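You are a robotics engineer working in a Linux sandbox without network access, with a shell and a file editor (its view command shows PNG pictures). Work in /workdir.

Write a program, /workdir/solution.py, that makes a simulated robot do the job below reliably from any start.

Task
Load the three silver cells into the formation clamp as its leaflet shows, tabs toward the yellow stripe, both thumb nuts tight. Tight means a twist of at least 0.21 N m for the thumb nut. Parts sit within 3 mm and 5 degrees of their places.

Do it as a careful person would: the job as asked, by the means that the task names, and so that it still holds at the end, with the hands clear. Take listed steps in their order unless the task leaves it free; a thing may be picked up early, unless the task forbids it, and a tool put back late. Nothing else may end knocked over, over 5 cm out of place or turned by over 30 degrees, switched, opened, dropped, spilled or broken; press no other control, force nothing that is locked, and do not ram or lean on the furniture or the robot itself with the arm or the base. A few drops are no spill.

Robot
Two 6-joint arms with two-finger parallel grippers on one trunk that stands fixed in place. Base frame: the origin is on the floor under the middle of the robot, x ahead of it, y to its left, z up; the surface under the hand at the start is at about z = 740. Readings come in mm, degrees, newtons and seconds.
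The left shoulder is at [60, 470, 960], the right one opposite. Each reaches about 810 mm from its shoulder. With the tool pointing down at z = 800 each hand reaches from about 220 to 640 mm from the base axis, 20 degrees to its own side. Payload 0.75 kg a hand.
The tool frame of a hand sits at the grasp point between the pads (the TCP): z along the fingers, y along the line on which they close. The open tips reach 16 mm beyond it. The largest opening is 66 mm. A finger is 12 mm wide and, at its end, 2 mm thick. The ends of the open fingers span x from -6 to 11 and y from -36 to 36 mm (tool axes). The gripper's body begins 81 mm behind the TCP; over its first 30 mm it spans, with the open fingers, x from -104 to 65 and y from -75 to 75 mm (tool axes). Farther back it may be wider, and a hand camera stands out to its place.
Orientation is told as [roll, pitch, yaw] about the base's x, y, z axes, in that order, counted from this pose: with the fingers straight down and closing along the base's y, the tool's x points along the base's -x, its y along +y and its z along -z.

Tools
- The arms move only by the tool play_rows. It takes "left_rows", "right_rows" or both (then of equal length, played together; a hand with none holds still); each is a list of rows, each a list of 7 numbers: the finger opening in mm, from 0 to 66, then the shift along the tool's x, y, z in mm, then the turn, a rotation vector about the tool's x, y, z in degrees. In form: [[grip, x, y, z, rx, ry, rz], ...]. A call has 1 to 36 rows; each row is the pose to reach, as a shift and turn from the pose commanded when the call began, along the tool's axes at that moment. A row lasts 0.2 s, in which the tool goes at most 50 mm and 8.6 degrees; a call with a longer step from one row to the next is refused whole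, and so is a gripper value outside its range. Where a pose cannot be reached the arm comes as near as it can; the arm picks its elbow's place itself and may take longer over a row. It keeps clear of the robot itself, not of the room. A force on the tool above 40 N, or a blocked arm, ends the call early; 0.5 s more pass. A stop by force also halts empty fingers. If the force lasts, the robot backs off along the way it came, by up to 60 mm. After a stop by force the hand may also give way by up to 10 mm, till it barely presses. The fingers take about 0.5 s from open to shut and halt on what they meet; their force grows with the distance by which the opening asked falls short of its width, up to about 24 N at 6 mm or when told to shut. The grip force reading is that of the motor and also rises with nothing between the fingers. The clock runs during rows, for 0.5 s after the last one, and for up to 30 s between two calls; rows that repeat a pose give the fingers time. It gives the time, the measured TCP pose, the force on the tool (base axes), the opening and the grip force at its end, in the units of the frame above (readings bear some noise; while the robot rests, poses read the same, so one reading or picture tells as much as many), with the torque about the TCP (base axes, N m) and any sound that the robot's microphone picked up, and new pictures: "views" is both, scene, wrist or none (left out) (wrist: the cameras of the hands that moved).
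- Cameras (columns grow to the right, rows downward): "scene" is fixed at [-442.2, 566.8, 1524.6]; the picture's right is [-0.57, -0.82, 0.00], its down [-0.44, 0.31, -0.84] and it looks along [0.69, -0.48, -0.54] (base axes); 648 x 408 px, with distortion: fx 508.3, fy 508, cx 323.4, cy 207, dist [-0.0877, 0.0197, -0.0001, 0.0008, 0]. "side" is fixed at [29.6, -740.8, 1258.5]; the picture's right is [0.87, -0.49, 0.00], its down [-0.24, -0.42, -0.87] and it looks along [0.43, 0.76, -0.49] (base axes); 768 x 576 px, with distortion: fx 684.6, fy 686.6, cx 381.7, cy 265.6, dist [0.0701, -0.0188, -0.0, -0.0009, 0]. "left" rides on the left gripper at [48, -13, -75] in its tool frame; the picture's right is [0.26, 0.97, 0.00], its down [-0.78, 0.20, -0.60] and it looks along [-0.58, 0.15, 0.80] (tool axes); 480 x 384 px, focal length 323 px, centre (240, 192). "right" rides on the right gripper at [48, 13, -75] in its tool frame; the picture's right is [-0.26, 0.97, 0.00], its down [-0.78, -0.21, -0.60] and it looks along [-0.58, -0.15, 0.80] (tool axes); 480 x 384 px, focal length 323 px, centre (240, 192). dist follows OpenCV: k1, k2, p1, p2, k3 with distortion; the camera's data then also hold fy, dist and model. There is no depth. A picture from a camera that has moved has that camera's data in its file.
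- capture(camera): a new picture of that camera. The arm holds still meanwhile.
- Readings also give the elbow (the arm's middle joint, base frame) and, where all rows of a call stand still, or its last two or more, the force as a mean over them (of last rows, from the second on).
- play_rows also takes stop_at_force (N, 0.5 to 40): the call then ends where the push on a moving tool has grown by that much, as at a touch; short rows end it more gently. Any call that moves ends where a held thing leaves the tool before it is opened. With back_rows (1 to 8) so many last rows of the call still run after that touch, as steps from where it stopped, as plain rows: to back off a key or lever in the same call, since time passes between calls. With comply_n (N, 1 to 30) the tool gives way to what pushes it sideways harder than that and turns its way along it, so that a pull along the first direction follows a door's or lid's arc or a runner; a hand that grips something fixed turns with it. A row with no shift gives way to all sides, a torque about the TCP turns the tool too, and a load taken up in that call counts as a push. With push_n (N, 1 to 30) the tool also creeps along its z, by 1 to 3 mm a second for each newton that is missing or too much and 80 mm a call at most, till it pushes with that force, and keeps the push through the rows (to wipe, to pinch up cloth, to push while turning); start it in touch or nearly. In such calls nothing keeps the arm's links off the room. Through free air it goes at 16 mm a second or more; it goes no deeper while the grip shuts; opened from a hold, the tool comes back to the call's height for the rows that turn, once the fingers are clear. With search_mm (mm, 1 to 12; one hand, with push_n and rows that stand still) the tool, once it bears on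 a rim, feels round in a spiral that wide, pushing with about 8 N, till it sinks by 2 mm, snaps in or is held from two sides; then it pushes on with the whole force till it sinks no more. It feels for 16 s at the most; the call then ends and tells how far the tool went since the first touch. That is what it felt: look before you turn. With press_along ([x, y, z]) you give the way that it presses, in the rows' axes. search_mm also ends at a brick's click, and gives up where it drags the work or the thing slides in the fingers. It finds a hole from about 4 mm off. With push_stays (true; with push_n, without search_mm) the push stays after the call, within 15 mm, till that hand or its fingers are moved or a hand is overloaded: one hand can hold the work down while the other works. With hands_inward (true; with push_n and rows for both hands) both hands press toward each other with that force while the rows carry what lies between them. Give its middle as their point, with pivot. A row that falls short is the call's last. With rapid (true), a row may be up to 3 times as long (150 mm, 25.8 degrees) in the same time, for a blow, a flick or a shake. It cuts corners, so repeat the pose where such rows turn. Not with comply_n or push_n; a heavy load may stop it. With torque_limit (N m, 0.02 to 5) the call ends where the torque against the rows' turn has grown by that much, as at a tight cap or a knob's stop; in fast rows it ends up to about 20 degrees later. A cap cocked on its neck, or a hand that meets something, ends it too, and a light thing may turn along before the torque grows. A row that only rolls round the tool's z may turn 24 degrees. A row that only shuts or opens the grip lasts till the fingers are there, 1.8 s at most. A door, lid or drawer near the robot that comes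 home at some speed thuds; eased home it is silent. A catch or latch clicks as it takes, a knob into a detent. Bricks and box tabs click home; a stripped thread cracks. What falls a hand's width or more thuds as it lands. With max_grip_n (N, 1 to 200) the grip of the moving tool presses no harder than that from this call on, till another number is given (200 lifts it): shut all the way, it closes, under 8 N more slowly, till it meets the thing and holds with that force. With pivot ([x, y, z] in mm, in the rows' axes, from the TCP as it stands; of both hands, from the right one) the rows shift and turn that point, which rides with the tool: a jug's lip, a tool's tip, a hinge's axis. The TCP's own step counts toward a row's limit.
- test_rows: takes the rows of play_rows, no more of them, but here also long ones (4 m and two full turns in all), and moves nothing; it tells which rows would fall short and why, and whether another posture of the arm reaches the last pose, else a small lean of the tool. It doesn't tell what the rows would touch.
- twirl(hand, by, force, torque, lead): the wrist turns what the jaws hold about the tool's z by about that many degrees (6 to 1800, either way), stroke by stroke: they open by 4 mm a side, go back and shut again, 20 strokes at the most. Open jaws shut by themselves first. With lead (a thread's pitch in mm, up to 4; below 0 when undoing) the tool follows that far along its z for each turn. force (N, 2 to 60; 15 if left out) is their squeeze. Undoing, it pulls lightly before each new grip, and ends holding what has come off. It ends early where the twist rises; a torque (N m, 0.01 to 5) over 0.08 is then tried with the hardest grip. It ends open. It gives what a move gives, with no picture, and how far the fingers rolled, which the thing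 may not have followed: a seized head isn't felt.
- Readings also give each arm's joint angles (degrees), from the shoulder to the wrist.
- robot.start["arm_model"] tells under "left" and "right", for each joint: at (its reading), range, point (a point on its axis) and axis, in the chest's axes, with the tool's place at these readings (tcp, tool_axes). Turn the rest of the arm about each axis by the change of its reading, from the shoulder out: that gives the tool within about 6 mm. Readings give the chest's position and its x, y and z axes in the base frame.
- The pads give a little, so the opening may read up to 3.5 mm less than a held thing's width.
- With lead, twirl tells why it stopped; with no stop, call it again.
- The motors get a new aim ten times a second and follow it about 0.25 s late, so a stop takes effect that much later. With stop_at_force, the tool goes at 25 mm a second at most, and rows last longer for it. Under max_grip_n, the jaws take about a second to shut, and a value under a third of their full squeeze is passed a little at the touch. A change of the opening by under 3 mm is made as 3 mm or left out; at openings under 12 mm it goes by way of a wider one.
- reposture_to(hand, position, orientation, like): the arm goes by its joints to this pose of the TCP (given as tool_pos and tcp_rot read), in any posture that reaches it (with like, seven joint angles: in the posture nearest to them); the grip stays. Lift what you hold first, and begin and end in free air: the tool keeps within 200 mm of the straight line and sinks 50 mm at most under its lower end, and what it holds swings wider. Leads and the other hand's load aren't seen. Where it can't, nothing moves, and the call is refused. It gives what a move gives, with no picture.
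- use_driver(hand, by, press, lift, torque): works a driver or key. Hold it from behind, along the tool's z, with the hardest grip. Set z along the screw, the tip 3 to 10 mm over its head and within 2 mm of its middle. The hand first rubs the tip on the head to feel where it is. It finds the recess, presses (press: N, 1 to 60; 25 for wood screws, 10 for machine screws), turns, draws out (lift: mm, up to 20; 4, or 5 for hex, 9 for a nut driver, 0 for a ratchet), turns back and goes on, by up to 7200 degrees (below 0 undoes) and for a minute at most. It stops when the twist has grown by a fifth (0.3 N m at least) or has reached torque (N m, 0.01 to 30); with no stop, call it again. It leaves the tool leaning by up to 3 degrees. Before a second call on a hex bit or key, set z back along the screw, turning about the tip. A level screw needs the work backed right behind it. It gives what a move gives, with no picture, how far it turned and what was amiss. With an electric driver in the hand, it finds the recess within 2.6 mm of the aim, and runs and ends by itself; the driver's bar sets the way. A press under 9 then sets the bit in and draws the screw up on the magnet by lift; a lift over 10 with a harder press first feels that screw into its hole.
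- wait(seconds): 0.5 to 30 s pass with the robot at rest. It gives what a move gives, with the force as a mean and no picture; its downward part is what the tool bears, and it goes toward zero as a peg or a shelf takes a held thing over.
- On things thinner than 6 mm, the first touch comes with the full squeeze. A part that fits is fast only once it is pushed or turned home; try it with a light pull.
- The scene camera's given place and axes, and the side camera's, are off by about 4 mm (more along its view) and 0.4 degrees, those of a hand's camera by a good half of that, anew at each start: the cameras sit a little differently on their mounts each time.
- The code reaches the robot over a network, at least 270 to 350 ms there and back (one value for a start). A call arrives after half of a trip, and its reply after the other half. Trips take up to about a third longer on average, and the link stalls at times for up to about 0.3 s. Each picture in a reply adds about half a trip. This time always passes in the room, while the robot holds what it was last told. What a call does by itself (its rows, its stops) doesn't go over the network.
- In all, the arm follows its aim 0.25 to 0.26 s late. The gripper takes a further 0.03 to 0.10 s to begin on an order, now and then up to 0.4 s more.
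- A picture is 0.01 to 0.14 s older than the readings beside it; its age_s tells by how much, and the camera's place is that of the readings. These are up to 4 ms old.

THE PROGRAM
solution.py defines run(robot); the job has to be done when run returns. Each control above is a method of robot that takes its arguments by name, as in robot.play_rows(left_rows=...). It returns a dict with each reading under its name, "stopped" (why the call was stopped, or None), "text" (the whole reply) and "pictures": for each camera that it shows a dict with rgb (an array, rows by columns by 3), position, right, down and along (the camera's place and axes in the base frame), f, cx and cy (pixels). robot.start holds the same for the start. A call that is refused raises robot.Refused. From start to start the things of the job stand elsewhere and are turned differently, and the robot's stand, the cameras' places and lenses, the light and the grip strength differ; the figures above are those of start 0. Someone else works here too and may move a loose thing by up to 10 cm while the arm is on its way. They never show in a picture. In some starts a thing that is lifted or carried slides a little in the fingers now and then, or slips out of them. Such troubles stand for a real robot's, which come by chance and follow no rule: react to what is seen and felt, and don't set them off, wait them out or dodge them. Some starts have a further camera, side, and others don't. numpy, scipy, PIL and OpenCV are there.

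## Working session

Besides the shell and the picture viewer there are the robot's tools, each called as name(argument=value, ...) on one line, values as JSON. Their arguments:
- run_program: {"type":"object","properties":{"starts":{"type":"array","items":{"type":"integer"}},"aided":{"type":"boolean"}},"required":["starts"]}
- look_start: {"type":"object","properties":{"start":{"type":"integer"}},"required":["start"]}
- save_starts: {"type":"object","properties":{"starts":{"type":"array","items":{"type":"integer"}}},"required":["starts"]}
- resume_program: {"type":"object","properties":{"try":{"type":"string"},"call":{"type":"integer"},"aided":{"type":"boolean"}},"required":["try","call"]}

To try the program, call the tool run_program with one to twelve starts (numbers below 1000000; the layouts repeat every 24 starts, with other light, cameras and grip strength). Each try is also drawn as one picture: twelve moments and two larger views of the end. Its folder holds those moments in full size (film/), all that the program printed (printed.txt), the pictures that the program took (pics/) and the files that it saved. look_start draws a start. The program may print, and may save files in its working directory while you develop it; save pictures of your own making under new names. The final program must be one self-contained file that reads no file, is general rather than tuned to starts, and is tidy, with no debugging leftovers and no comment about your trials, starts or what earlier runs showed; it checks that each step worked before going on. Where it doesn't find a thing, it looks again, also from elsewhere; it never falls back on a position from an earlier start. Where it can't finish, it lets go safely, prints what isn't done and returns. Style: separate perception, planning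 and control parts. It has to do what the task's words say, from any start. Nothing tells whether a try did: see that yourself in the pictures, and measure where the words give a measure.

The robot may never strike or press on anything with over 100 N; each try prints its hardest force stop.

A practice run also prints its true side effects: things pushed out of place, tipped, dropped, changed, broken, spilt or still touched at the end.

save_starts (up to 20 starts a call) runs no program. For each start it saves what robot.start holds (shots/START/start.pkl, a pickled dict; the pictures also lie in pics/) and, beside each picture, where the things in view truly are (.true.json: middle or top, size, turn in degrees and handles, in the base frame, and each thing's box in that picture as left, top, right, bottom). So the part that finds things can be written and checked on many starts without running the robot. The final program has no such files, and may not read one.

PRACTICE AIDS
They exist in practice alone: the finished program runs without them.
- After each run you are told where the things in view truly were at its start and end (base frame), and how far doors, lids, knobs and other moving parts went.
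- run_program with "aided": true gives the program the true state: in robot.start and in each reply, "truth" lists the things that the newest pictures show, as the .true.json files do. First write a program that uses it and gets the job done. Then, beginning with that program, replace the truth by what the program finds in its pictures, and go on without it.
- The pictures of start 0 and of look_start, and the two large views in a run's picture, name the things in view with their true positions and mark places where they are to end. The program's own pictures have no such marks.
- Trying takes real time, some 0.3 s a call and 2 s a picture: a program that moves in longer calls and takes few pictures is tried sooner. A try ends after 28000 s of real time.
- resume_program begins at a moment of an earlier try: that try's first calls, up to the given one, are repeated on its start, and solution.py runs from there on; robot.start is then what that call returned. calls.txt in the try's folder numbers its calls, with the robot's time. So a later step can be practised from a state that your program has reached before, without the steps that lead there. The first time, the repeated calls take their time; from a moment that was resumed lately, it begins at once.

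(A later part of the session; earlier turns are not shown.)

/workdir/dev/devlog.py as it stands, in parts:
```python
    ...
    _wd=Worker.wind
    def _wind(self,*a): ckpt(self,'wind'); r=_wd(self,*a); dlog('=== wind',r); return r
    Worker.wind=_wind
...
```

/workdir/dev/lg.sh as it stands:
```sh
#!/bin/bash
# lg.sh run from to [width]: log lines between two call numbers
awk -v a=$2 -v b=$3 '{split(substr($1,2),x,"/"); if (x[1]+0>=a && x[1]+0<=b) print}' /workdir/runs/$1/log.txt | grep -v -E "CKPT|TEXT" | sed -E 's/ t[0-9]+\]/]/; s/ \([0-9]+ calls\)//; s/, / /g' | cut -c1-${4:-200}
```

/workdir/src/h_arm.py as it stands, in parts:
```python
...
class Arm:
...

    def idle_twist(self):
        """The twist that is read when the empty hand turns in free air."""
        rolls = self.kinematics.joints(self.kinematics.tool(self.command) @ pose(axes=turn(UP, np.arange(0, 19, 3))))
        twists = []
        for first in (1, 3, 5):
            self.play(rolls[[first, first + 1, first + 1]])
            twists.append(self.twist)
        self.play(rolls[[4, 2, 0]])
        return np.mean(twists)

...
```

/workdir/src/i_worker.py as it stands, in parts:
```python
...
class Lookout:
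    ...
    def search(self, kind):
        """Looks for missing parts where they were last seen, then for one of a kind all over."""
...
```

```bash
cd /workdir; for s in 36 37 38 39 40 41 42 44 46 47; do echo "== $s $(grep -m1 -E 'set_grip \(0, 200' runs/033_start$s/log.txt | grep -o 'f=.*' | cut -c1-7)"; grep -E "=== wind|tighten|stroke_for|idle|SETB.*(nut|slip)" runs/033_start$s/log.txt | sed -E 's/^\[[^]]*\] //; s/ \([0-9]+ calls\)//; s/stroke_for \(.(.)[a-z]*., .\([^y]*(y[^)]*)\)., ([0-9]+)\)/|\1 \2 \3/; s/tighten peak/T/; s/idle_twist/i/; s/=== wind (....)[0-9]*/W\1/; s/=== wind/W/' | tr '\n' ' '; echo; done
```

```text
== 36 f=28.7 
|r y90.0 t170.0 75 i 0.122 W 0.0 |r y0.0 t180.0 240 i 0.099 T 0.41 W0.30 |r y90.0 t170.0 75 i 0.115 T 0.39 W0.27 |r y0.0 t180.0 240 i 0.102 T 0.53 W0.42 
== 37 f=25.7 
|l y0.0 t174.0 105 i 0.111 W 0.0 |r y0.0 t180.0 240 i 0.162 T 0.47 W0.31 |l y0.0 t174.0 105 i 0.108 T 0.30 T 0.46 W0.35 |r y0.0 t180.0 240 i 0.104 T 0.43 W0.32 
== 38 f=32.8 
|l y0.0 t180.0 240 i 0.126 W 0.0 |r y0.0 t180.0 240 i 0.112 T 0.36 W0.24 |l y0.0 t180.0 240 i 0.135 T 0.56 W0.42 |r y0.0 t180.0 240 i 0.086 !!! SETBACK something slipped out of the right hand |r y0.0 t180.0 240 i 0.115 T 0.60 W0.48 
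== 39 f=33.0 
|r y90.0 t168.0 90 i 0.117 W 0.0 |r y0.0 t180.0 240 i 0.103 T 0.52 W0.41 |r y90.0 t168.0 90 i 0.124 T 0.23 T 0.31 T 0.49 W0.36 |r y0.0 t180.0 240 i 0.121 T 0.54 W0.41 
== 40 f=30.8 
|r y75.0 t158.0 60 i 0.169 W 0.0 !!! SETBACK the nut needs another grasp !!! SETBACK the nut is not where it was |r y0.0 t180.0 240 i 0.137 T 0.56 W0.42 |r y75.0 t158.0 60 i 0.149 T 0.50 W0.34 |r y0.0 t180.0 240 i 0.104 T 0.56 W0.45 
== 41 f=32.7 
|l y-15.0 t164.0 60 i 0.138 W 0.0 |r y90.0 t172.0 105 i 0.099 T 0.50 W0.40 |l y-15.0 t164.0 60 i 0.100 T 0.24 T 0.53 W0.42 |r y90.0 t172.0 105 i 0.107 T 0.47 W0.36 
== 42 f=33.6 
|l y-15.0 t164.0 60 i 0.108 T 0.21 W0.09 |r y0.0 t180.0 240 i 0.091 T 0.54 W0.44 |l y-15.0 t164.0 60 i 0.116 T 0.52 W0.40 |r y0.0 t180.0 240 i 0.122 T 0.48 W0.35 
== 44 f=32.4 
|r y90.0 t168.0 90 i 0.128 W 0.0 |r y0.0 t180.0 240 i 0.127 T 0.22 T 0.54 W0.41 |r y90.0 t168.0 90 i 0.143 T 0.29 T 0.28 T 0.45 W0.30 |r y0.0 t180.0 240 i 0.114 !!! SETBACK something slipped out of the right hand |r y0.0 t180.0 240 i 0.128 T 0.59 W0.46 
== 46 f=33.2 
|r y90.0 t170.0 90 i 0.130 W 0.0 |r y0.0 t180.0 240 i 0.113 T 0.58 W0.46 |r y90.0 t170.0 90 i 0.123 T 0.24 T 0.48 W0.36 |r y0.0 t180.0 240 i 0.139 T 0.56 W0.41 
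== 47 f=32.8 
!!! SETBACK something slipped out of the left hand |r y90.0 t168.0 90 i 0.086 W 0.0 !!! SETBACK something slipped out of the right hand |r y0.0 t180.0 240 i 0.103 T 0.54 W0.43 |r y75.0 t168.0 75 i 0.121 T 0.49 W0.36 |r y0.0 t180.0 240 i 0.109 T 0.50 W0.38 
```

```bash
cd /workdir; dev/lg.sh 033_start45 690 745 170 | grep -v "^\[.*set_grip"; dev/lg.sh 033_start45 866 903 170
```

```text
[691/175] align True [-0.0 -1.3 -0.4] [2.7 -2.3 0.1]
[694/175] screw (240 38)[0.13] -> 240 False tips [1.1 -1.3 4.8] tw=0.14 open 28.5
[697/175] swing_back 240 h=91.3 tips [-1.3 -1.4 4.7]
[698/176] look r (-2 -71 96) corr -0.3 0.5 0.2 boa 34/34 bas 19/27 car 12/16 bar 48/61 nut 89/93 pla 69/69 | bar(0.7 0.1 84.6 y-179.7 t0.4) nut(-0.3 -70.3 90.7 y-0.0 t0.0
[703/176] align True [0.0 -0.3 -0.1] [0.9 -0.6 -0.1]
[705/176] STOPPED play_rows stopped in row 30 (right hand): the torque grew by the amount asked; the commanded pose is now the measured one
[705/176] !!! SETBACK the right arm was stopped: stopped in row 30 (right hand): the torque grew by the amount asked; the commanded pose is now the measured one
[705/176] screw (240 38)[0.13] -> 206 True tips [1.3 -0.7 5.1] tw=-0.15 open 28.5
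[707/176] swing_back 206 h=90.6 tips [-1.3 1.4 3.0]
[708/177] look r (-2 -69 94) corr -0.2 0.3 0.5 boa 33/33 bas 15/21 bar 49/58 nut 84/93 pla 65/66 | bar(0.8 0.1 84.5 y-179.7 t0.3) nut(-0.4 -70.3 90.3 y0.0 t0.1) pla(0.4 0
[709/177] align True [-1.0 0.2 -0.9] [0.6 -0.5 0.2]
[711/177] screw (5 10)[] -> 4 False tips [-0.7 -0.4 5.9] tw=0.28 open 29.0
[712/177] screw (5 10)[] -> 4 False tips [-0.8 -0.3 5.8] tw=0.28 open 29.1
[713/177] screw (5 10)[] -> 4 False tips [-0.9 -0.2 6.0] tw=0.19 open 29.0
[714/177] screw (5 10)[] -> 5 False tips [-0.5 -0.5 6.0] tw=0.18 open 28.7
[715/177] screw (5 10)[] -> 4 False tips [-0.0 -0.3 6.0] tw=0.24 open 28.4
[716/177] screw (5 10)[] -> 4 False tips [0.7 -0.2 6.3] tw=0.43 open 28.5
[717/177] screw (5 10)[] -> 4 False tips [1.6 -0.5 6.1] tw=0.32 open 28.8
[718/177] screw (5 10)[] -> 4 False tips [2.2 -0.7 5.8] tw=0.31 open 29.0
[719/177] screw (5 10)[] -> 5 False tips [3.1 -1.1 5.8] tw=0.24 open 29.1
[722/177] swing_back 39 h=90.6 tips [3.0 0.7 3.9]
[722/177] tighten peak 0.32
[723/178] look r (3 -69 95) corr -0.0 0.3 0.4 boa 33/33 bas 15/20 car 8/28 bar 50/55 nut 84/93 pla 62/63 | bar(0.8 0.1 84.4 y-179.6 t0.3) nut(-0.4 -70.3 90.3 y0.0 t0.0) p
[725/178] align True [0.0 -1.3 1.1] [-0.3 0.2 0.0]
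[727/178] STOPPED play_rows stopped in row 7 (right hand): the torque grew by the amount asked; the commanded pose is now the measured one
[727/178] !!! SETBACK the right arm was stopped: stopped in row 7 (right hand): the torque grew by the amount asked; the commanded pose is now the measured one
[727/178] screw (240 38)[0.13] -> 28 True tips [-4.2 0.6 7.9] tw=-0.23 open 28.5
[729/178] swing_back 28 h=90.5 tips [-0.8 -0.3 5.4]
[730/179] look r (-1 -70 96) corr -0.1 0.2 0.2 boa 33/33 bas 15/20 bar 50/57 nut 82/93 pla 64/65 | bar(0.7 0.0 84.4 y-179.6 t0.3) nut(-0.4 -70.4 90.2 y0.0 t0.0) pla(0.4 0
[730/179] align True [-0.9 0.0 -0.2] [-0.3 -0.1 0.6]
[732/179] screw (5 10)[] -> 4 False tips [-0.6 -0.4 5.6] tw=0.38 open 29.0
[733/179] screw (5 10)[] -> 4 False tips [-0.8 -0.0 5.7] tw=0.32 open 29.1
[734/179] screw (5 10)[] -> 4 False tips [-0.4 -0.0 5.7] tw=0.24 open 29.1
[735/179] screw (5 10)[] -> 4 False tips [0.7 -0.0 5.6] tw=0.20 open 28.9
[736/179] screw (5 10)[] -> 4 False tips [0.9 -0.0 5.6] tw=0.15 open 28.5
[737/179] screw (5 10)[] -> 4 False tips [1.2 -0.1 5.6] tw=0.38 open 28.4
[738/179] screw (5 10)[] -> 3 False tips [1.3 -0.4 5.3] tw=0.52 open 28.6
[739/179] screw (5 10)[] -> 4 False tips [1.8 -0.6 5.2] tw=0.39 open 28.9
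[740/179] screw (5 10)[] -> 4 False tips [2.2 -0.9 5.1] tw=0.27 open 29.1
[743/179] swing_back 36 h=90.5 tips [2.6 1.3 3.7]
[743/179] tighten peak 0.39
[744/179] glide [-1.6 -1.7 -3.5] [-0.2 0.4 0.3]
[744/179] === wind 0.2725957604447173
[744/179] stroke_for ('left' '(1.2 70.6 115.3 y-15.0 t166.0)' 60)
[866/193] glide [-0.3 1.1 -6.0] [0.5 0.3 0.1]
[866/193] === wind 0.2409240338088198
[866/193] stroke_for ('right' '(-3.4 -72.1 112.3 y0.0 t180.0)' 240)
[873/193] idle_twist 0.135
[874/194] look r (-3 -68 117) corr -0.3 -0.8 0.4 boa 33/33 bas 48/74 bar 68/77 nut 89/93 pla 64/64 | bas(0.0 -0.6 -0.3 y-0.1 t0.1) bar(0.5 0.1 84.0 y-179.6 t0.8) nut(-0.3
[875/194] glide [-2.1 2.6 -2.6] [-0.2 -0.0 0.4]
[876/195] look r (-2 -69 94) corr 0.2 -0.2 0.0 boa 33/33 bas 14/19 bar 49/56 nut 82/93 pla 64/65 | bar(0.4 0.1 83.9 y-179.5 t0.8) nut(-0.3 -70.6 90.4 y0.0 t0.0) pla(0.0 0
[877/195] align True [0.3 0.6 -1.6] [-0.1 -0.0 0.0]
[878/195] set_grip (0 200) -> 28.8 f=22.8
[879/195] STOPPED play_rows stopped in row 13 (right hand): the held thing left the tool; the commanded pose is now the measured one
[879/195] !!! SETBACK something slipped out of the right hand
[880/195] set_grip (46.0,) -> 46.1 f=0.1
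[881/195] glide [-0.9 -1.1 -4.8] [-0.5 0.5 0.1]
[883/196] look r (-118 -44 182) corr 0.0 0.8 -0.3 boa 81/82 bas 205/281 car 45/66 bar 68/84 nut 92/93 pla 95/98 spr 28/29 | bas(-0.1 -0.6 -0.1 y0.0 t0.1) car(0.1 0.4 15.2
[885/197] look r (-66 -86 176) corr 0.3 0.4 0.3 boa 91/94 bas 172/260 car 58/62 bar 59/87 spr 16/17 nut 92/93 nut 69/72 pla 113/118 | bas(-0.1 -0.9 -0.1 y0.0 t0.2) car(0.
[887/198] look r (-154 24 161) corr -0.5 0.3 -0.4 boa 30/30 bas 96/146 car 19/49 bar 102/102 spr 16/16 nut 80/82 nut 45/49 pla 96/107 spr 36/36 | bas(0.1 -0.9 -0.0 y0.1 t
[887/198] find_clamp !!! (-0.0 -0.8 0.0 y0.0 t0.0)
[887/198] stroke_for ('right' '(-3.5 -71.6 113.1 y0.0 t180.0)' 240)
[893/198] idle_twist 0.121
[894/199] look r (1 -70 121) corr 0.1 0.5 0.5 boa 33/33 bas 41/62 bar 75/77 nut 93/93 pla 87/87 | bas(-0.2 -0.2 0.0 y-0.1 t0.0) bar(0.3 0.3 83.8 y-180.0 t1.0) nut(-0.5 -7
[895/199] glide [1.4 -0.6 0.6] [0.1 -0.2 0.3]
[896/200] look r (1 -71 98) corr 0.1 0.4 -0.1 boa 33/33 bas 15/19 car 8/25 bar 50/56 nut 86/93 pla 64/65 | bar(0.2 0.0 83.8 y180.0 t1.0) nut(-0.9 -70.6 90.5 y0.0 t0.1) pl
[898/200] align True [-0.0 0.2 -0.3] [0.0 0.7 0.0]
[899/200] set_grip (0 200) -> 29.0 f=23.1
[900/200] STOPPED play_rows stopped in row 20 (right hand): the held thing left the tool; the commanded pose is now the measured one
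[900/200] !!! SETBACK something slipped out of the right hand
[901/200] set_grip (46.0,) -> 45.6 f=0.1
[902/200] glide [-1.7 -1.4 -4.7] [-0.5 0.6 0.0]
```

```bash
cd /workdir; cat > dev/t_basemove.py <<'E'
import re,sys
for r in sys.argv[1:]:
    last=None; ctx=''; out=[]
    for l in open('runs/%s/log.txt'%r):
        if '=== ' in l: ctx=l.split('=== ')[1][:12].strip()
        if 'stroke_for' in l: ctx='wind'+l.split("'")[1][0]
        m=re.search(r'bas\(([-\d.]+) ([-\d.]+) [-\d.]+ y([-\d.]+)',l) or re.search(r'find_clamp !!! \(([-\d.]+) ([-\d.]+) [-\d.]+ y([-\d.]+)',l)
        if m:
            p=[float(x) for x in m.groups()]
            if last is None: last=p
            if max(abs(p[0]-last[0]),abs(p[1]-last[1]),1.3*abs(p[2]-last[2]))>1.8: out.append('%s@%s%s'%(ctx,l[1:].split('/')[0],p)); last=p
    print(r[-2:],' '.join(out))
E
python3 dev/t_basemove.py $(ls runs | grep 033_)
```

```text
36 windr@572[-1.6, -1.2, -0.2] windr@743[-0.6, 0.7, -0.4]
37 windr@755[1.5, 0.3, -1.8]
38 nut right gr@524[1.6, 0.7, 1.6]
39 
40 
41 spring right@390[0.8, -1.8, -0.2] bar right gr@607[2.4, -0.4, 2.6] bar right gr@609[3.3, -1.0, 4.1] bar right gr@613[5.2, -0.4, 4.3] nut left gri@686[7.1, -0.9, 5.1]
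42 windr@866[-1.7, -0.8, -1.0]
43 
44 nut right gr@558[-1.6, -1.4, -1.4] nut right gr@564[-2.8, -2.0, -3.1] nut right gr@579[-4.7, -2.7, -4.2] windr@630[-6.2, -3.5, -5.6] windr@682[-8.1, -4.4, -6.7] windr@731[-9.4, -6.3, -6.7]
45 windr@904[-2.6, -0.8, -3.3] windr@923[-4.3, -2.8, -4.3]
46 
47 windr@745[-0.9, -0.9, -2.1] windr@769[-2.2, -1.5, -3.8] windr@814[-4.1, -2.4, -2.8] windr@855[-5.7, -3.3, -4.2]
```

```bash
cd /workdir; ls runs/033_start44/film/; python3 -c "
import cv2
im=cv2.imread('runs/033_start44/film.png'); a=im[600:1000,:640]; 
im2=cv2.imread('runs/033_start39/film.png'); b=im2[600:1000,:640]
import numpy as np
cv2.imwrite('pics/m.png',np.hstack([cv2.resize(x[150:290,290:410],None,fx=6,fy=6,interpolation=cv2.INTER_NEAREST) for x in (a,b)]))"
```

```text
00_0s.png
01_52s.png
02_125s.png
03_204s.png
04_327s.png
05_459s.png
06_707s.png
07_924s.png
08_1143s.png
09_1408s.png
10_1654s.png
11_1963s.png
```

View /workdir/pics/m.png

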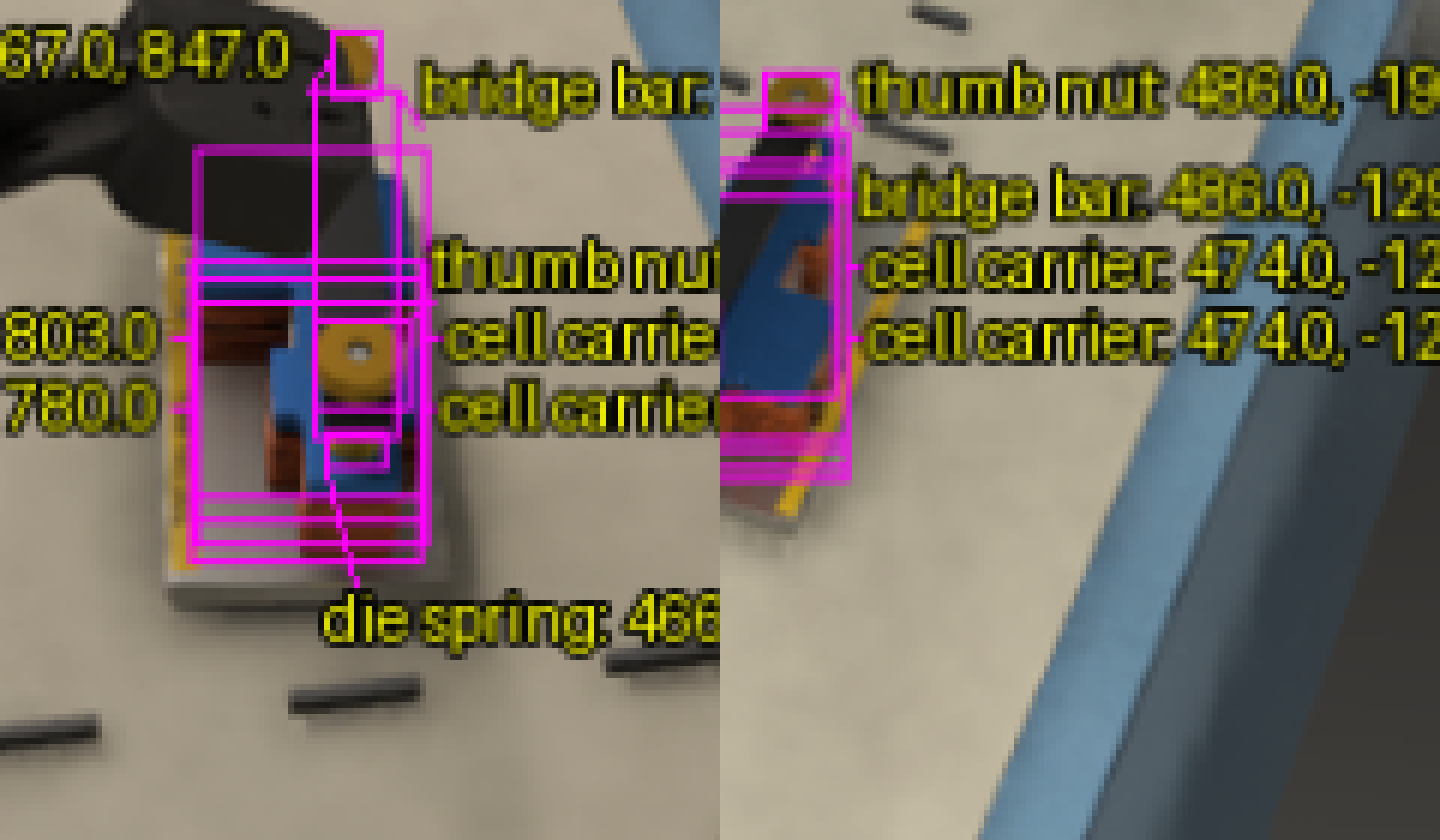

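```bash
cd /workdir; dev/lg.sh 033_start44 400 560 400 | grep -E "look|screw|align" | sed -E 's/look r \([^)]*\) corr [^a-z]*//; s/(boa|car|spr|cel) [0-9]+\/[0-9]+ //g; s/(car|pla|spr|cel)\([^)]*\)//g' | cut -c1-170 | head -75
```

```text
[400/139] pla 21/21 bar 60/75 nut 76/93 | bar(-0.2 -0.0 84.5 y0.1 t0.2)
[406/140] bas 42/49 pla 27/27 bar 23/23 nut 90/93 | bas(0.1 -0.4 -0.5 y-0.0 t0.2)  nut(0.1 70.3 98.6 y0.0 t0.2)
[408/141] bas 43/47 pla 29/29 bar 26/26 nut 93/93 | bas(-0.1 -0.4 -0.5 y0.0 t0.2)  bar(-0.5 -0.0 84.4 y0.2 t0.2) nut(-0.1 70.6 98.4 y0.0 t0.1)
[410/141] align True [0.3 1.1 -1.8] [0.2 -0.3 0.2]
[412/141] screw (90 38)[] -> 90 False tips [1.4 -0.6 4.0] tw=0.17 open 29.0
[416/142] bas 40/48 pla 34/34 bar 29/29 nut 93/93 | bas(-0.3 -0.5 -0.5 y0.1 t0.2)  bar(-0.6 -0.1 84.4 y0.2 t0.3) nut(-0.3 70.6 98.1 y0.0 t0.1)
[417/142] align True [0.3 0.1 0.9] [0.2 0.1 0.1]
[419/142] screw (90 38)[] -> 90 False tips [1.1 -0.6 6.4] tw=0.07 open 29.0
[423/143] bas 36/40 pla 34/34 bar 29/29 nut 93/93 | bas(-0.4 -0.6 -0.5 y0.1 t0.2)  bar(-0.4 -0.2 84.4 y0.1 t0.3) nut(-0.4 70.4 97.9 y-0.0 t0.1)
[424/143] align True [-0.2 -0.5 0.2] [-0.5 0.0 0.3]
[426/143] screw (90 38)[] -> 90 False tips [0.0 -0.6 5.6] tw=0.11 open 29.0
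[430/144] bas 41/48 pla 36/36 bar 31/31 nut 93/93 | bas(-0.5 -0.6 -0.5 y-0.0 t0.2)  bar(-0.3 -0.1 84.4 y0.1 t0.3) nut(-0.5 70.4 97.6 y-0.0 t0.1)
[431/144] align True [0.1 -0.6 -0.2] [-0.4 0.4 0.4]
[433/144] screw (90 38)[] -> 90 False tips [-0.0 -0.3 5.3] tw=0.16 open 29.0
[437/145] bas 47/49 pla 33/33 bar 26/26 nut 92/93 | bas(-0.5 -0.6 -0.5 y-0.1 t0.2)  bar(-0.3 -0.1 84.4 y0.1 t0.3) nut(-0.4 70.5 97.2 y0.0 t0.1)
[437/145] align True [0.4 -0.2 0.2] [-0.3 0.9 0.4]
[439/145] screw (90 38)[] -> 90 False tips [0.8 -0.6 5.9] tw=0.16 open 29.0
[442/146] bas 42/48 pla 34/34 bar 28/28 nut 93/93 | bas(-0.6 -0.6 -0.6 y-0.1 t0.2)  bar(-0.3 -0.2 84.4 y0.0 t0.3) nut(-0.5 70.4 96.9 y-0.0 t0.1)
[442/146] align True [-0.9 -0.8 0.6] [-0.4 1.2 0.4]
[444/146] screw (90 38)[] -> 90 False tips [0.2 -0.2 6.3] tw=0.16 open 29.0
[448/147] bas 41/48 pla 34/34 bar 29/29 nut 91/93 | bas(-0.7 -0.7 -0.6 y-0.2 t0.2)  bar(-0.3 -0.2 84.4 y-0.0 t0.3) nut(-0.5 70.3 96.6 y-0.0 t0.1)
[448/147] align True [-0.7 -0.3 -0.2] [-0.0 0.9 0.2]
[451/147] screw (90 38)[] -> 90 False tips [0.2 -0.3 5.3] tw=0.16 open 29.0
[454/148] bas 45/48 pla 34/34 bar 27/27 nut 91/93 | bas(-0.7 -0.7 -0.6 y-0.2 t0.2)  bar(-0.2 -0.2 84.4 y-0.1 t0.3) nut(-0.4 70.3 96.3 y-0.0 t0.1)
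[454/148] align True [-0.7 -0.2 -0.4] [-0.0 1.2 0.3]
[456/148] screw (90 38)[] -> 90 False tips [0.1 -0.4 5.1] tw=0.09 open 29.0
[459/149] bas 46/48 pla 33/33 bar 24/24 nut 93/93 | bas(-0.8 -0.8 -0.6 y-0.3 t0.2)  nut(-0.3 70.3 96.0 y-0.0 t0.1)
[459/149] align True [-1.1 0.7 0.7] [-0.3 1.2 0.6]
[461/149] screw (90 38)[] -> 90 False tips [0.4 -0.2 6.1] tw=0.16 open 28.8
[465/150] bas 43/49 pla 34/34 bar 28/28 nut 93/93 | bas(-0.8 -0.8 -0.6 y-0.3 t0.2)  bar(-0.3 -0.3 84.4 y-0.0 t0.3) nut(-0.4 70.3 95.6 y-0.0 t0.1)
[466/150] align True [-0.2 -0.8 -1.1] [-0.9 1.2 0.2]
[468/150] screw (90 38)[] -> 90 False tips [-0.6 -0.1 4.4] tw=0.12 open 28.8
[471/151] bas 35/40 pla 36/36 bar 30/30 nut 93/93 | bas(-0.9 -0.8 -0.6 y-0.3 t0.2)  bar(-0.2 -0.3 84.4 y0.0 t0.3) nut(-0.4 70.4 95.4 y-0.0 t0.1)
[473/151] align True [-0.4 -0.2 -0.8] [-0.5 1.2 0.3]
[475/151] screw (90 38)[] -> 90 False tips [0.6 -0.2 5.2] tw=0.12 open 28.6
[479/152] bas 44/49 pla 32/32 bar 24/24 nut 92/93 | bas(-0.9 -0.8 -0.6 y-0.3 t0.2)  nut(-0.4 70.4 95.0 y0.0 t0.1)
[479/152] align True [0.3 0.7 1.5] [-0.5 0.9 0.6]
[481/152] screw (90 38)[] -> 90 False tips [0.9 -0.2 7.1] tw=0.15 open 28.6
[485/153] bas 45/50 pla 33/33 bar 24/24 nut 93/93 | bas(-1.0 -0.8 -0.6 y-0.3 t0.2)  nut(-0.4 70.4 94.7 y0.0 t0.1)
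[485/153] align True [0.1 0.9 1.6] [-0.8 0.9 0.4]
[487/153] screw (90 38)[] -> 90 False tips [2.2 -0.3 7.0] tw=0.13 open 28.4
[491/154] bas 47/50 pla 33/33 bar 24/24 nut 93/93 | bas(-1.0 -0.7 -0.6 y-0.3 t0.2)  nut(-0.5 70.4 94.4 y-0.0 t0.1)
[491/154] align True [-0.2 1.2 1.8] [-1.0 0.9 0.4]
[493/154] screw (90 38)[] -> 90 False tips [1.9 -0.1 7.1] tw=0.15 open 28.3
[497/155] bas 48/50 pla 29/29 bar 22/22 nut 88/93 | bas(-1.0 -0.7 -0.6 y-0.3 t0.2)  nut(-0.4 70.3 94.2 y0.0 t0.1)
[499/155] align True [-0.8 -1.3 -1.1] [-1.9 1.7 -0.2]
[501/155] screw (90 38)[] -> 90 False tips [-1.1 0.0 5.3] tw=0.21 open 28.3
[505/156] bas 49/51 pla 36/36 bar 27/27 nut 90/93 | bas(-1.0 -0.7 -0.6 y-0.3 t0.2)  bar(-0.2 -0.2 84.4 y0.1 t0.3) nut(-0.4 70.3 93.7 y-0.0 t0.1)
[507/156] align True [0.8 0.6 -0.7] [-1.2 1.4 -0.1]
[509/156] screw (90 38)[0.13] -> 90 False tips [1.4 -0.4 4.9] tw=0.18 open 28.3
[512/157] bas 36/43 pla 34/34 bar 27/27 nut 92/93 | bas(-1.0 -0.8 -0.6 y-0.3 t0.2)  bar(-0.2 -0.2 84.4 y0.1 t0.4) nut(-0.5 70.3 93.4 y0.0 t0.1)
[513/157] align True [-0.6 0.2 -0.2] [-1.2 1.6 0.3]
[515/157] screw (90 38)[0.13] -> 90 False tips [0.9 0.1 5.7] tw=0.16 open 28.3
[519/158] bas 49/51 pla 34/34 bar 26/26 nut 93/93 | bas(-1.0 -0.8 -0.6 y-0.3 t0.2)  bar(-0.2 -0.2 84.4 y0.1 t0.4) nut(-0.5 70.2 93.1 y0.0 t0.1)
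[519/158] align True [-0.4 0.6 0.3] [-1.3 1.8 0.2]
[521/158] screw (90 38)[0.13] -> 90 False tips [1.2 0.1 5.8] tw=0.19 open 28.3
[524/159] bas 44/50 pla 34/34 bar 26/26 nut 92/93 | bas(-1.1 -0.8 -0.7 y-0.3 t0.2)  bar(-0.2 -0.2 84.4 y0.0 t0.4) nut(-0.5 70.2 92.8 y0.0 t0.1)
[524/159] align True [-0.1 0.5 0.6] [-1.3 1.7 -0.1]
[526/159] screw (90 38)[0.13] -> 90 False tips [0.9 0.2 6.1] tw=0.12 open 28.3
[532/160] nut 91/93 | 
[534/161] nut 86/93 | 
[534/161] align True [-0.8 0.0 -1.6] [-2.4 -0.3 0.6]
[539/162] nut 68/69 | nut(160.6 -240.9 19.5 y116.4 t11.8)
[542/163] bas 123/160 pla 80/82 bar 74/76 nut 60/69 | bas(-0.5 -0.7 -0.7 y0.0 t0.2)  bar(-0.4 -0.3 84.4 y0.0 t0.4) nut(-1.2 -69.3 130.1 y89.4 t1.0)
[544/164] bas 128/161 pla 61/62 bar 53/54 nut 55/69 | bas(-0.5 -0.6 -0.6 y0.1 t0.2)  bar(-0.4 -0.3 84.4 y-0.0 t0.4) nut(0.1 -70.9 108.2 y89.8 t0.8)
[544/164] align True [0.5 -0.2 -0.8] [0.1 0.8 -0.3]
[546/165] bas 135/164 pla 57/61 bar 51/51 nut 58/70 | bas(-0.5 -0.7 -0.6 y0.1 t0.2)  bar(-0.4 -0.3 84.3 y0.0 t0.4) nut(0.1 -71.0 101.0 y89.9 t0.7)
[548/166] bas 135/165 pla 58/61 bar 52/52 nut 61/69 | bas(-0.4 -0.7 -0.6 y0.0 t0.2)  bar(-0.4 -0.3 84.3 y-0.0 t0.4) nut(0.0 -70.6 101.0 y91.1 t1.2)
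[550/167] bas 127/155 pla 66/68 bar 55/58 nut 55/70 | bas(-1.2 -1.1 -0.5 y-1.1 t0.2)  bar(-1.0 -0.6 84.3 y-0.7 t0.4) nut(-4.0 -72.3 102.9 y91.4 t4.7)
[552/168] bas 135/165 pla 58/61 bar 49/51 nut 59/70 | bas(-1.5 -1.3 -0.4 y-1.3 t0.3)  bar(-1.5 -0.8 84.2 y-0.9 t0.3) nut(-3.0 -71.9 101.5 y89.3 t0.5)
[556/168] align True [-0.7 -0.1 -0.2] [0.0 -0.3 0.2]
[558/169] bas 135/165 pla 54/59 bar 47/48 nut 66/70 | bas(-1.6 -1.4 -0.4 y-1.4 t0.3)  bar(-1.8 -1.0 84.2 y-1.1 t0.3) nut(-2.4 -71.5 100.7 y88.4 t2.1)
[560/170] bas 144/168 pla 54/57 bar 44/44 nut 69/71 | bas(-1.7 -1.4 -0.3 y-1.4 t0.3)  bar(-1.8 -1.0 84.2 y-1.3 t0.3) nut(-2.0 -71.4 100.9 y87.2 t4.3)
```

```bash
cd /workdir; f(){ dev/lg.sh $1 $2 $3 400 | grep -E "look|screw|feel|SETB|swing|TEXT|tighten|stroke_for" | sed -E 's/look . \([^)]*\) corr [^a-z]*//; s/(boa|car|spr|cel|pla|bar) [0-9]+\/[0-9]+ //g; s/(car|pla|spr|cel)\([^)]*\)//g; s/ +/ /g' | cut -c1-150; }; f 033_start44 544 740 | grep -v "swing\|screw (5"; grep -E "TEXT" runs/033_start44/log.txt | awk -F/ '{split($1,a,"["); if (a[2]>540 && a[2]<600) print}' | cut -c1-330
```

```text
[544/164] bas 128/161 nut 55/69 | bas(-0.5 -0.6 -0.6 y0.1 t0.2) bar(-0.4 -0.3 84.4 y-0.0 t0.4) nut(0.1 -70.9 108.2 y89.8 t0.8)
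[545/164] feel [0.5 -0.4 4.1] [0.0 0.3 -0.1] z=102.1 F=[-3.4 -3.3 8.2]
[546/165] bas 135/164 nut 58/70 | bas(-0.5 -0.7 -0.6 y0.1 t0.2) bar(-0.4 -0.3 84.3 y0.0 t0.4) nut(0.1 -71.0 101.0 y89.9 t0.7)
[548/166] bas 135/165 nut 61/69 | bas(-0.4 -0.7 -0.6 y0.0 t0.2) bar(-0.4 -0.3 84.3 y-0.0 t0.4) nut(0.0 -70.6 101.0 y91.1 t1.2)
[550/167] bas 127/155 nut 55/70 | bas(-1.2 -1.1 -0.5 y-1.1 t0.2) bar(-1.0 -0.6 84.3 y-0.7 t0.4) nut(-4.0 -72.3 102.9 y91.4 t4.7)
[552/168] bas 135/165 nut 59/70 | bas(-1.5 -1.3 -0.4 y-1.3 t0.3) bar(-1.5 -0.8 84.2 y-0.9 t0.3) nut(-3.0 -71.9 101.5 y89.3 t0.5)
[557/168] feel [-0.1 -0.9 2.5] [-0.5 -0.6 -0.4] z=100.5 F=[-4.5 -3.4 13.2]
[558/169] bas 135/165 nut 66/70 | bas(-1.6 -1.4 -0.4 y-1.4 t0.3) bar(-1.8 -1.0 84.2 y-1.1 t0.3) nut(-2.4 -71.5 100.7 y88.4 t2.1)
[560/170] bas 144/168 nut 69/71 | bas(-1.7 -1.4 -0.3 y-1.4 t0.3) bar(-1.8 -1.0 84.2 y-1.3 t0.3) nut(-2.0 -71.4 100.9 y87.2 t4.3)
[562/171] bas 136/166 nut 60/70 | bas(-2.4 -1.8 -0.3 y-2.7 t0.3) bar(-2.5 -1.3 84.1 y-2.0 t0.3) nut(-6.1 -72.8 104.2 y87.3 t3.2)
[564/172] bas 124/150 nut 67/70 | bas(-2.8 -2.0 -0.2 y-3.1 t0.3) bar(-3.0 -1.4 84.2 y-2.7 t0.3) nut(-8.7 -72.7 106.7 y86.9 t0.8)
[569/172] feel [3.2 3.4 8.0] [-0.1 -1.1 0.3] z=106.0 F=[-8.0 -6.1 16.9]
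[570/173] bas 139/170 nut 64/70 | bas(-3.4 -2.1 -0.1 y-3.2 t0.3) bar(-3.2 -1.6 84.2 y-2.9 t0.3) nut(-4.0 -67.9 106.3 y87.2 t0.2)
[572/174] bas 131/162 nut 59/71 | bas(-3.7 -2.2 -0.0 y-3.4 t0.4) bar(-3.6 -1.6 84.1 y-3.0 t0.3) nut(-6.8 -72.6 101.6 y87.7 t2.5)
[574/175] bas 122/154 nut 64/70 | bas(-4.2 -2.5 -0.0 y-3.9 t0.4) bar(-4.1 -1.8 84.1 y-3.5 t0.3) nut(-7.3 -72.8 114.2 y87.7 t1.9)
[576/176] bas 114/144 nut 62/70 | bas(-4.5 -2.6 0.0 y-4.0 t0.4) bar(-4.3 -1.9 84.1 y-3.7 t0.3) nut(-10.2 -73.0 107.3 y86.5 t0.7)
[578/176] feel [2.1 1.0 1.2] [-0.2 -0.1 -0.3] z=99.2 F=[-1.2 -0.1 2.4]
[579/177] bas 121/147 nut 62/70 | bas(-4.7 -2.7 0.1 y-4.2 t0.4) bar(-4.7 -2.0 84.0 y-3.8 t0.3) nut(-9.2 -72.4 99.0 y85.7 t0.8)
[580/177] screw (60 15)[0.25] -> 60 False tips [-2.5 -1.0 5.2] tw=0.20 open 28.3
[584/178] bas 116/157 nut 56/57 nut 90/93 | bas(-5.2 -2.8 0.0 y-4.5 t0.4) bar(-4.9 -1.9 84.0 y-4.3 t0.2) nut(0.9 68.2 92.8 y-3.9 t0.4)
[584/178] stroke_for ('right' '(-13.6 -72.3 120.2 y0.0 t180.0)' 240)
[590/179] bas 82/102 nut 90/93 | bas(-5.3 -2.7 0.0 y-4.7 t0.4) bar(-5.3 -2.3 84.1 y-4.5 t0.3) nut(-10.9 -72.6 98.7 y0.0 t0.1)
[592/180] bas 66/78 nut 89/93 | bas(-5.4 -2.8 0.0 y-4.7 t0.4) bar(-5.6 -2.4 84.1 y-4.4 t0.3) nut(-11.2 -72.3 98.5 y-0.0 t0.0)
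[595/180] screw (240 38)[] -> 240 False tips [-1.6 -1.1 4.6] tw=0.13 open 28.3
[599/181] bas 64/77 nut 90/93 | bas(-5.5 -2.9 0.0 y-4.7 t0.4) bar(-5.8 -2.5 84.2 y-4.5 t0.3) nut(-11.5 -72.5 97.8 y-0.0 t0.0)
[603/181] screw (240 38)[] -> 240 False tips [-1.1 -1.5 5.6] tw=0.16 open 28.3
[606/182] bas 57/70 nut 88/93 | bas(-5.5 -3.1 0.0 y-4.7 t0.4) bar(-5.9 -2.6 84.2 y-4.6 t0.4) nut(-11.8 -72.7 97.0 y-0.0 t0.0)
[610/182] screw (240 38)[] -> 240 False tips [-2.3 -1.2 4.8] tw=0.14 open 28.3
[614/183] bas 60/73 nut 89/93 | bas(-5.7 -3.2 0.1 y-5.0 t0.4) bar(-5.9 -2.8 84.3 y-4.9 t0.4) nut(-12.1 -72.8 96.3 y0.0 t0.1)
[618/183] screw (240 38)[] -> 240 False tips [-3.5 -1.1 5.5] tw=0.21 open 28.3
[622/184] bas 57/78 nut 91/93 | bas(-5.9 -3.3 0.1 y-5.3 t0.4) bar(-6.2 -2.9 84.3 y-5.2 t0.4) nut(-12.8 -73.0 95.5 y-0.0 t0.1)
[626/184] screw (240 38)[] -> 240 False tips [-4.8 -0.6 5.8] tw=0.17 open 28.3
[630/185] bas 62/79 nut 91/93 | bas(-6.2 -3.5 0.1 y-5.6 t0.4) bar(-6.3 -3.1 84.4 y-5.7 t0.4) nut(-13.6 -73.2 94.8 y0.0 t0.1)
[634/185] screw (240 38)[0.13] -> 240 False tips [-5.0 -0.8 5.3] tw=0.18 open 28.4
[638/186] bas 41/53 nut 90/93 | bas(-6.2 -3.7 0.1 y-5.7 t0.4) bar(-6.7 -3.3 84.4 y-6.3 t0.5) nut(-14.6 -73.3 94.1 y0.0 t0.1)
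[643/186] screw (240 38)[0.13] -> 240 False tips [-4.2 -0.5 7.2] tw=0.12 open 28.3
[646/187] bas 42/50 nut 89/93 | bas(-6.6 -4.0 0.1 y-5.9 t0.4) bar(-6.9 -3.5 84.4 y-6.5 t0.5) nut(-15.0 -73.4 93.5 y0.0 t0.1)
[650/187] screw (240 38)[0.13] -> 240 False tips [-4.3 -0.0 7.4] tw=0.17 open 28.3
[653/188] bas 47/56 nut 89/93 | bas(-6.8 -4.2 0.1 y-6.1 t0.4) bar(-7.2 -3.7 84.5 y-6.7 t0.5) nut(-15.7 -73.5 92.6 y-0.0 t0.1)
[659/188] screw (240 38)[0.13] -> 239 False tips [-3.9 -0.1 5.6] tw=0.17 open 28.3
[662/189] bas 45/58 nut 89/93 | bas(-7.3 -4.3 0.1 y-6.3 t0.4) bar(-7.3 -3.9 84.5 y-6.7 t0.5) nut(-16.6 -73.5 91.9 y-0.0 t0.1)
[666/189] !!! SETBACK the right arm was stopped: stopped in row 6 (right hand): the torque grew by the amount asked; the commanded pose is now the mea
[666/189] screw (240 38)[0.13] -> 28 True tips [-1.7 -0.8 7.1] tw=-0.23 open 28.3
[669/190] bas 50/64 nut 86/93 | bas(-7.7 -4.4 0.1 y-6.5 t0.4) bar(-7.5 -4.0 84.5 y-6.7 t0.4) nut(-16.9 -73.5 91.6 y0.0 t0.1)
[681/190] tighten peak 0.22
[682/191] bas 40/47 nut 90/93 | bas(-8.1 -4.4 0.1 y-6.7 t0.4) bar(-7.8 -4.1 84.5 y-6.7 t0.4) nut(-17.4 -73.6 91.4 y-0.0 t0.1)
[684/191] !!! SETBACK the right arm was stopped: stopped in row 13 (right hand): the torque grew by the amount asked; the commanded pose is now the me
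[684/191] screw (240 38)[0.13] -> 78 True tips [-2.3 0.8 4.8] tw=-0.20 open 28.4
[687/192] bas 36/41 nut 87/93 | bas(-8.4 -4.5 0.1 y-6.7 t0.4) bar(-8.1 -4.2 84.5 y-6.8 t0.4) nut(-17.8 -73.6 91.0 y-0.0 t0.1)
[700/192] tighten peak 0.54
[701/192] stroke_for ('right' '(0.5 66.3 115.4 y90.0 t168.0)' 90)
[707/193] bas 41/51 nut 89/93 | bas(-8.5 -4.7 -0.0 y-6.7 t0.4) nut(0.0 65.2 93.0 y-6.0 t0.6)
[709/194] bas 40/46 nut 92/93 | bas(-8.6 -4.9 -0.1 y-6.8 t0.5) nut(0.1 65.7 92.2 y0.0 t0.1)
[712/194] screw (90 38)[0.13] -> 89 False tips [-3.0 -1.0 4.9] tw=0.14 open 28.3
[716/195] bas 37/46 nut 92/93 | bas(-8.8 -5.3 -0.1 y-6.7 t0.5) bar(-9.2 -4.8 84.2 y-6.8 t0.5) nut(-0.4 65.0 91.8 y0.0 t0.1)
[719/195] screw (90 38)[0.13] -> 90 False tips [-2.3 -0.5 5.0] tw=0.17 open 28.3
[722/196] bas 43/50 nut 92/93 | bas(-9.2 -5.9 -0.1 y-6.7 t0.5) bar(-9.6 -5.3 84.2 y-6.9 t0.6) nut(-0.9 64.4 91.5 y0.0 t0.1)
[727/196] screw (90 38)[0.13] -> 89 False tips [-1.3 -0.0 5.6] tw=0.27 open 28.3
[731/197] bas 41/48 nut 92/93 | bas(-9.4 -6.3 -0.2 y-6.7 t0.5) nut(-1.2 63.8 91.2 y-0.0 t0.1)
[733/197] !!! SETBACK the right arm was stopped: stopped in row 5 (right hand): the torque grew by the amount asked; the commanded pose is now the mea
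[733/197] screw (90 38)[0.13] -> 21 True tips [-0.3 1.5 4.4] tw=-0.15 open 28.3
[736/198] bas 41/47 nut 93/93 | bas(-9.7 -6.7 -0.2 y-6.7 t0.5) nut(-1.3 63.5 91.4 y-0.0 t0.1)
[547/165 t1229] TEXT play_rows the right tool went since the first touch: [-0.2, -0.3, -1.1]
[559/169 t1266] TEXT play_rows the right tool went since the first touch: [-0.6, 0.1, -0.9]
[571/173 t1303] TEXT play_rows the right tool went since the first touch: [-2.1, -4.9, -4.3] | stopped in row 3 (right hand): it sank and bears again, or is held from two sides; the commanded pose is now the measured one
```

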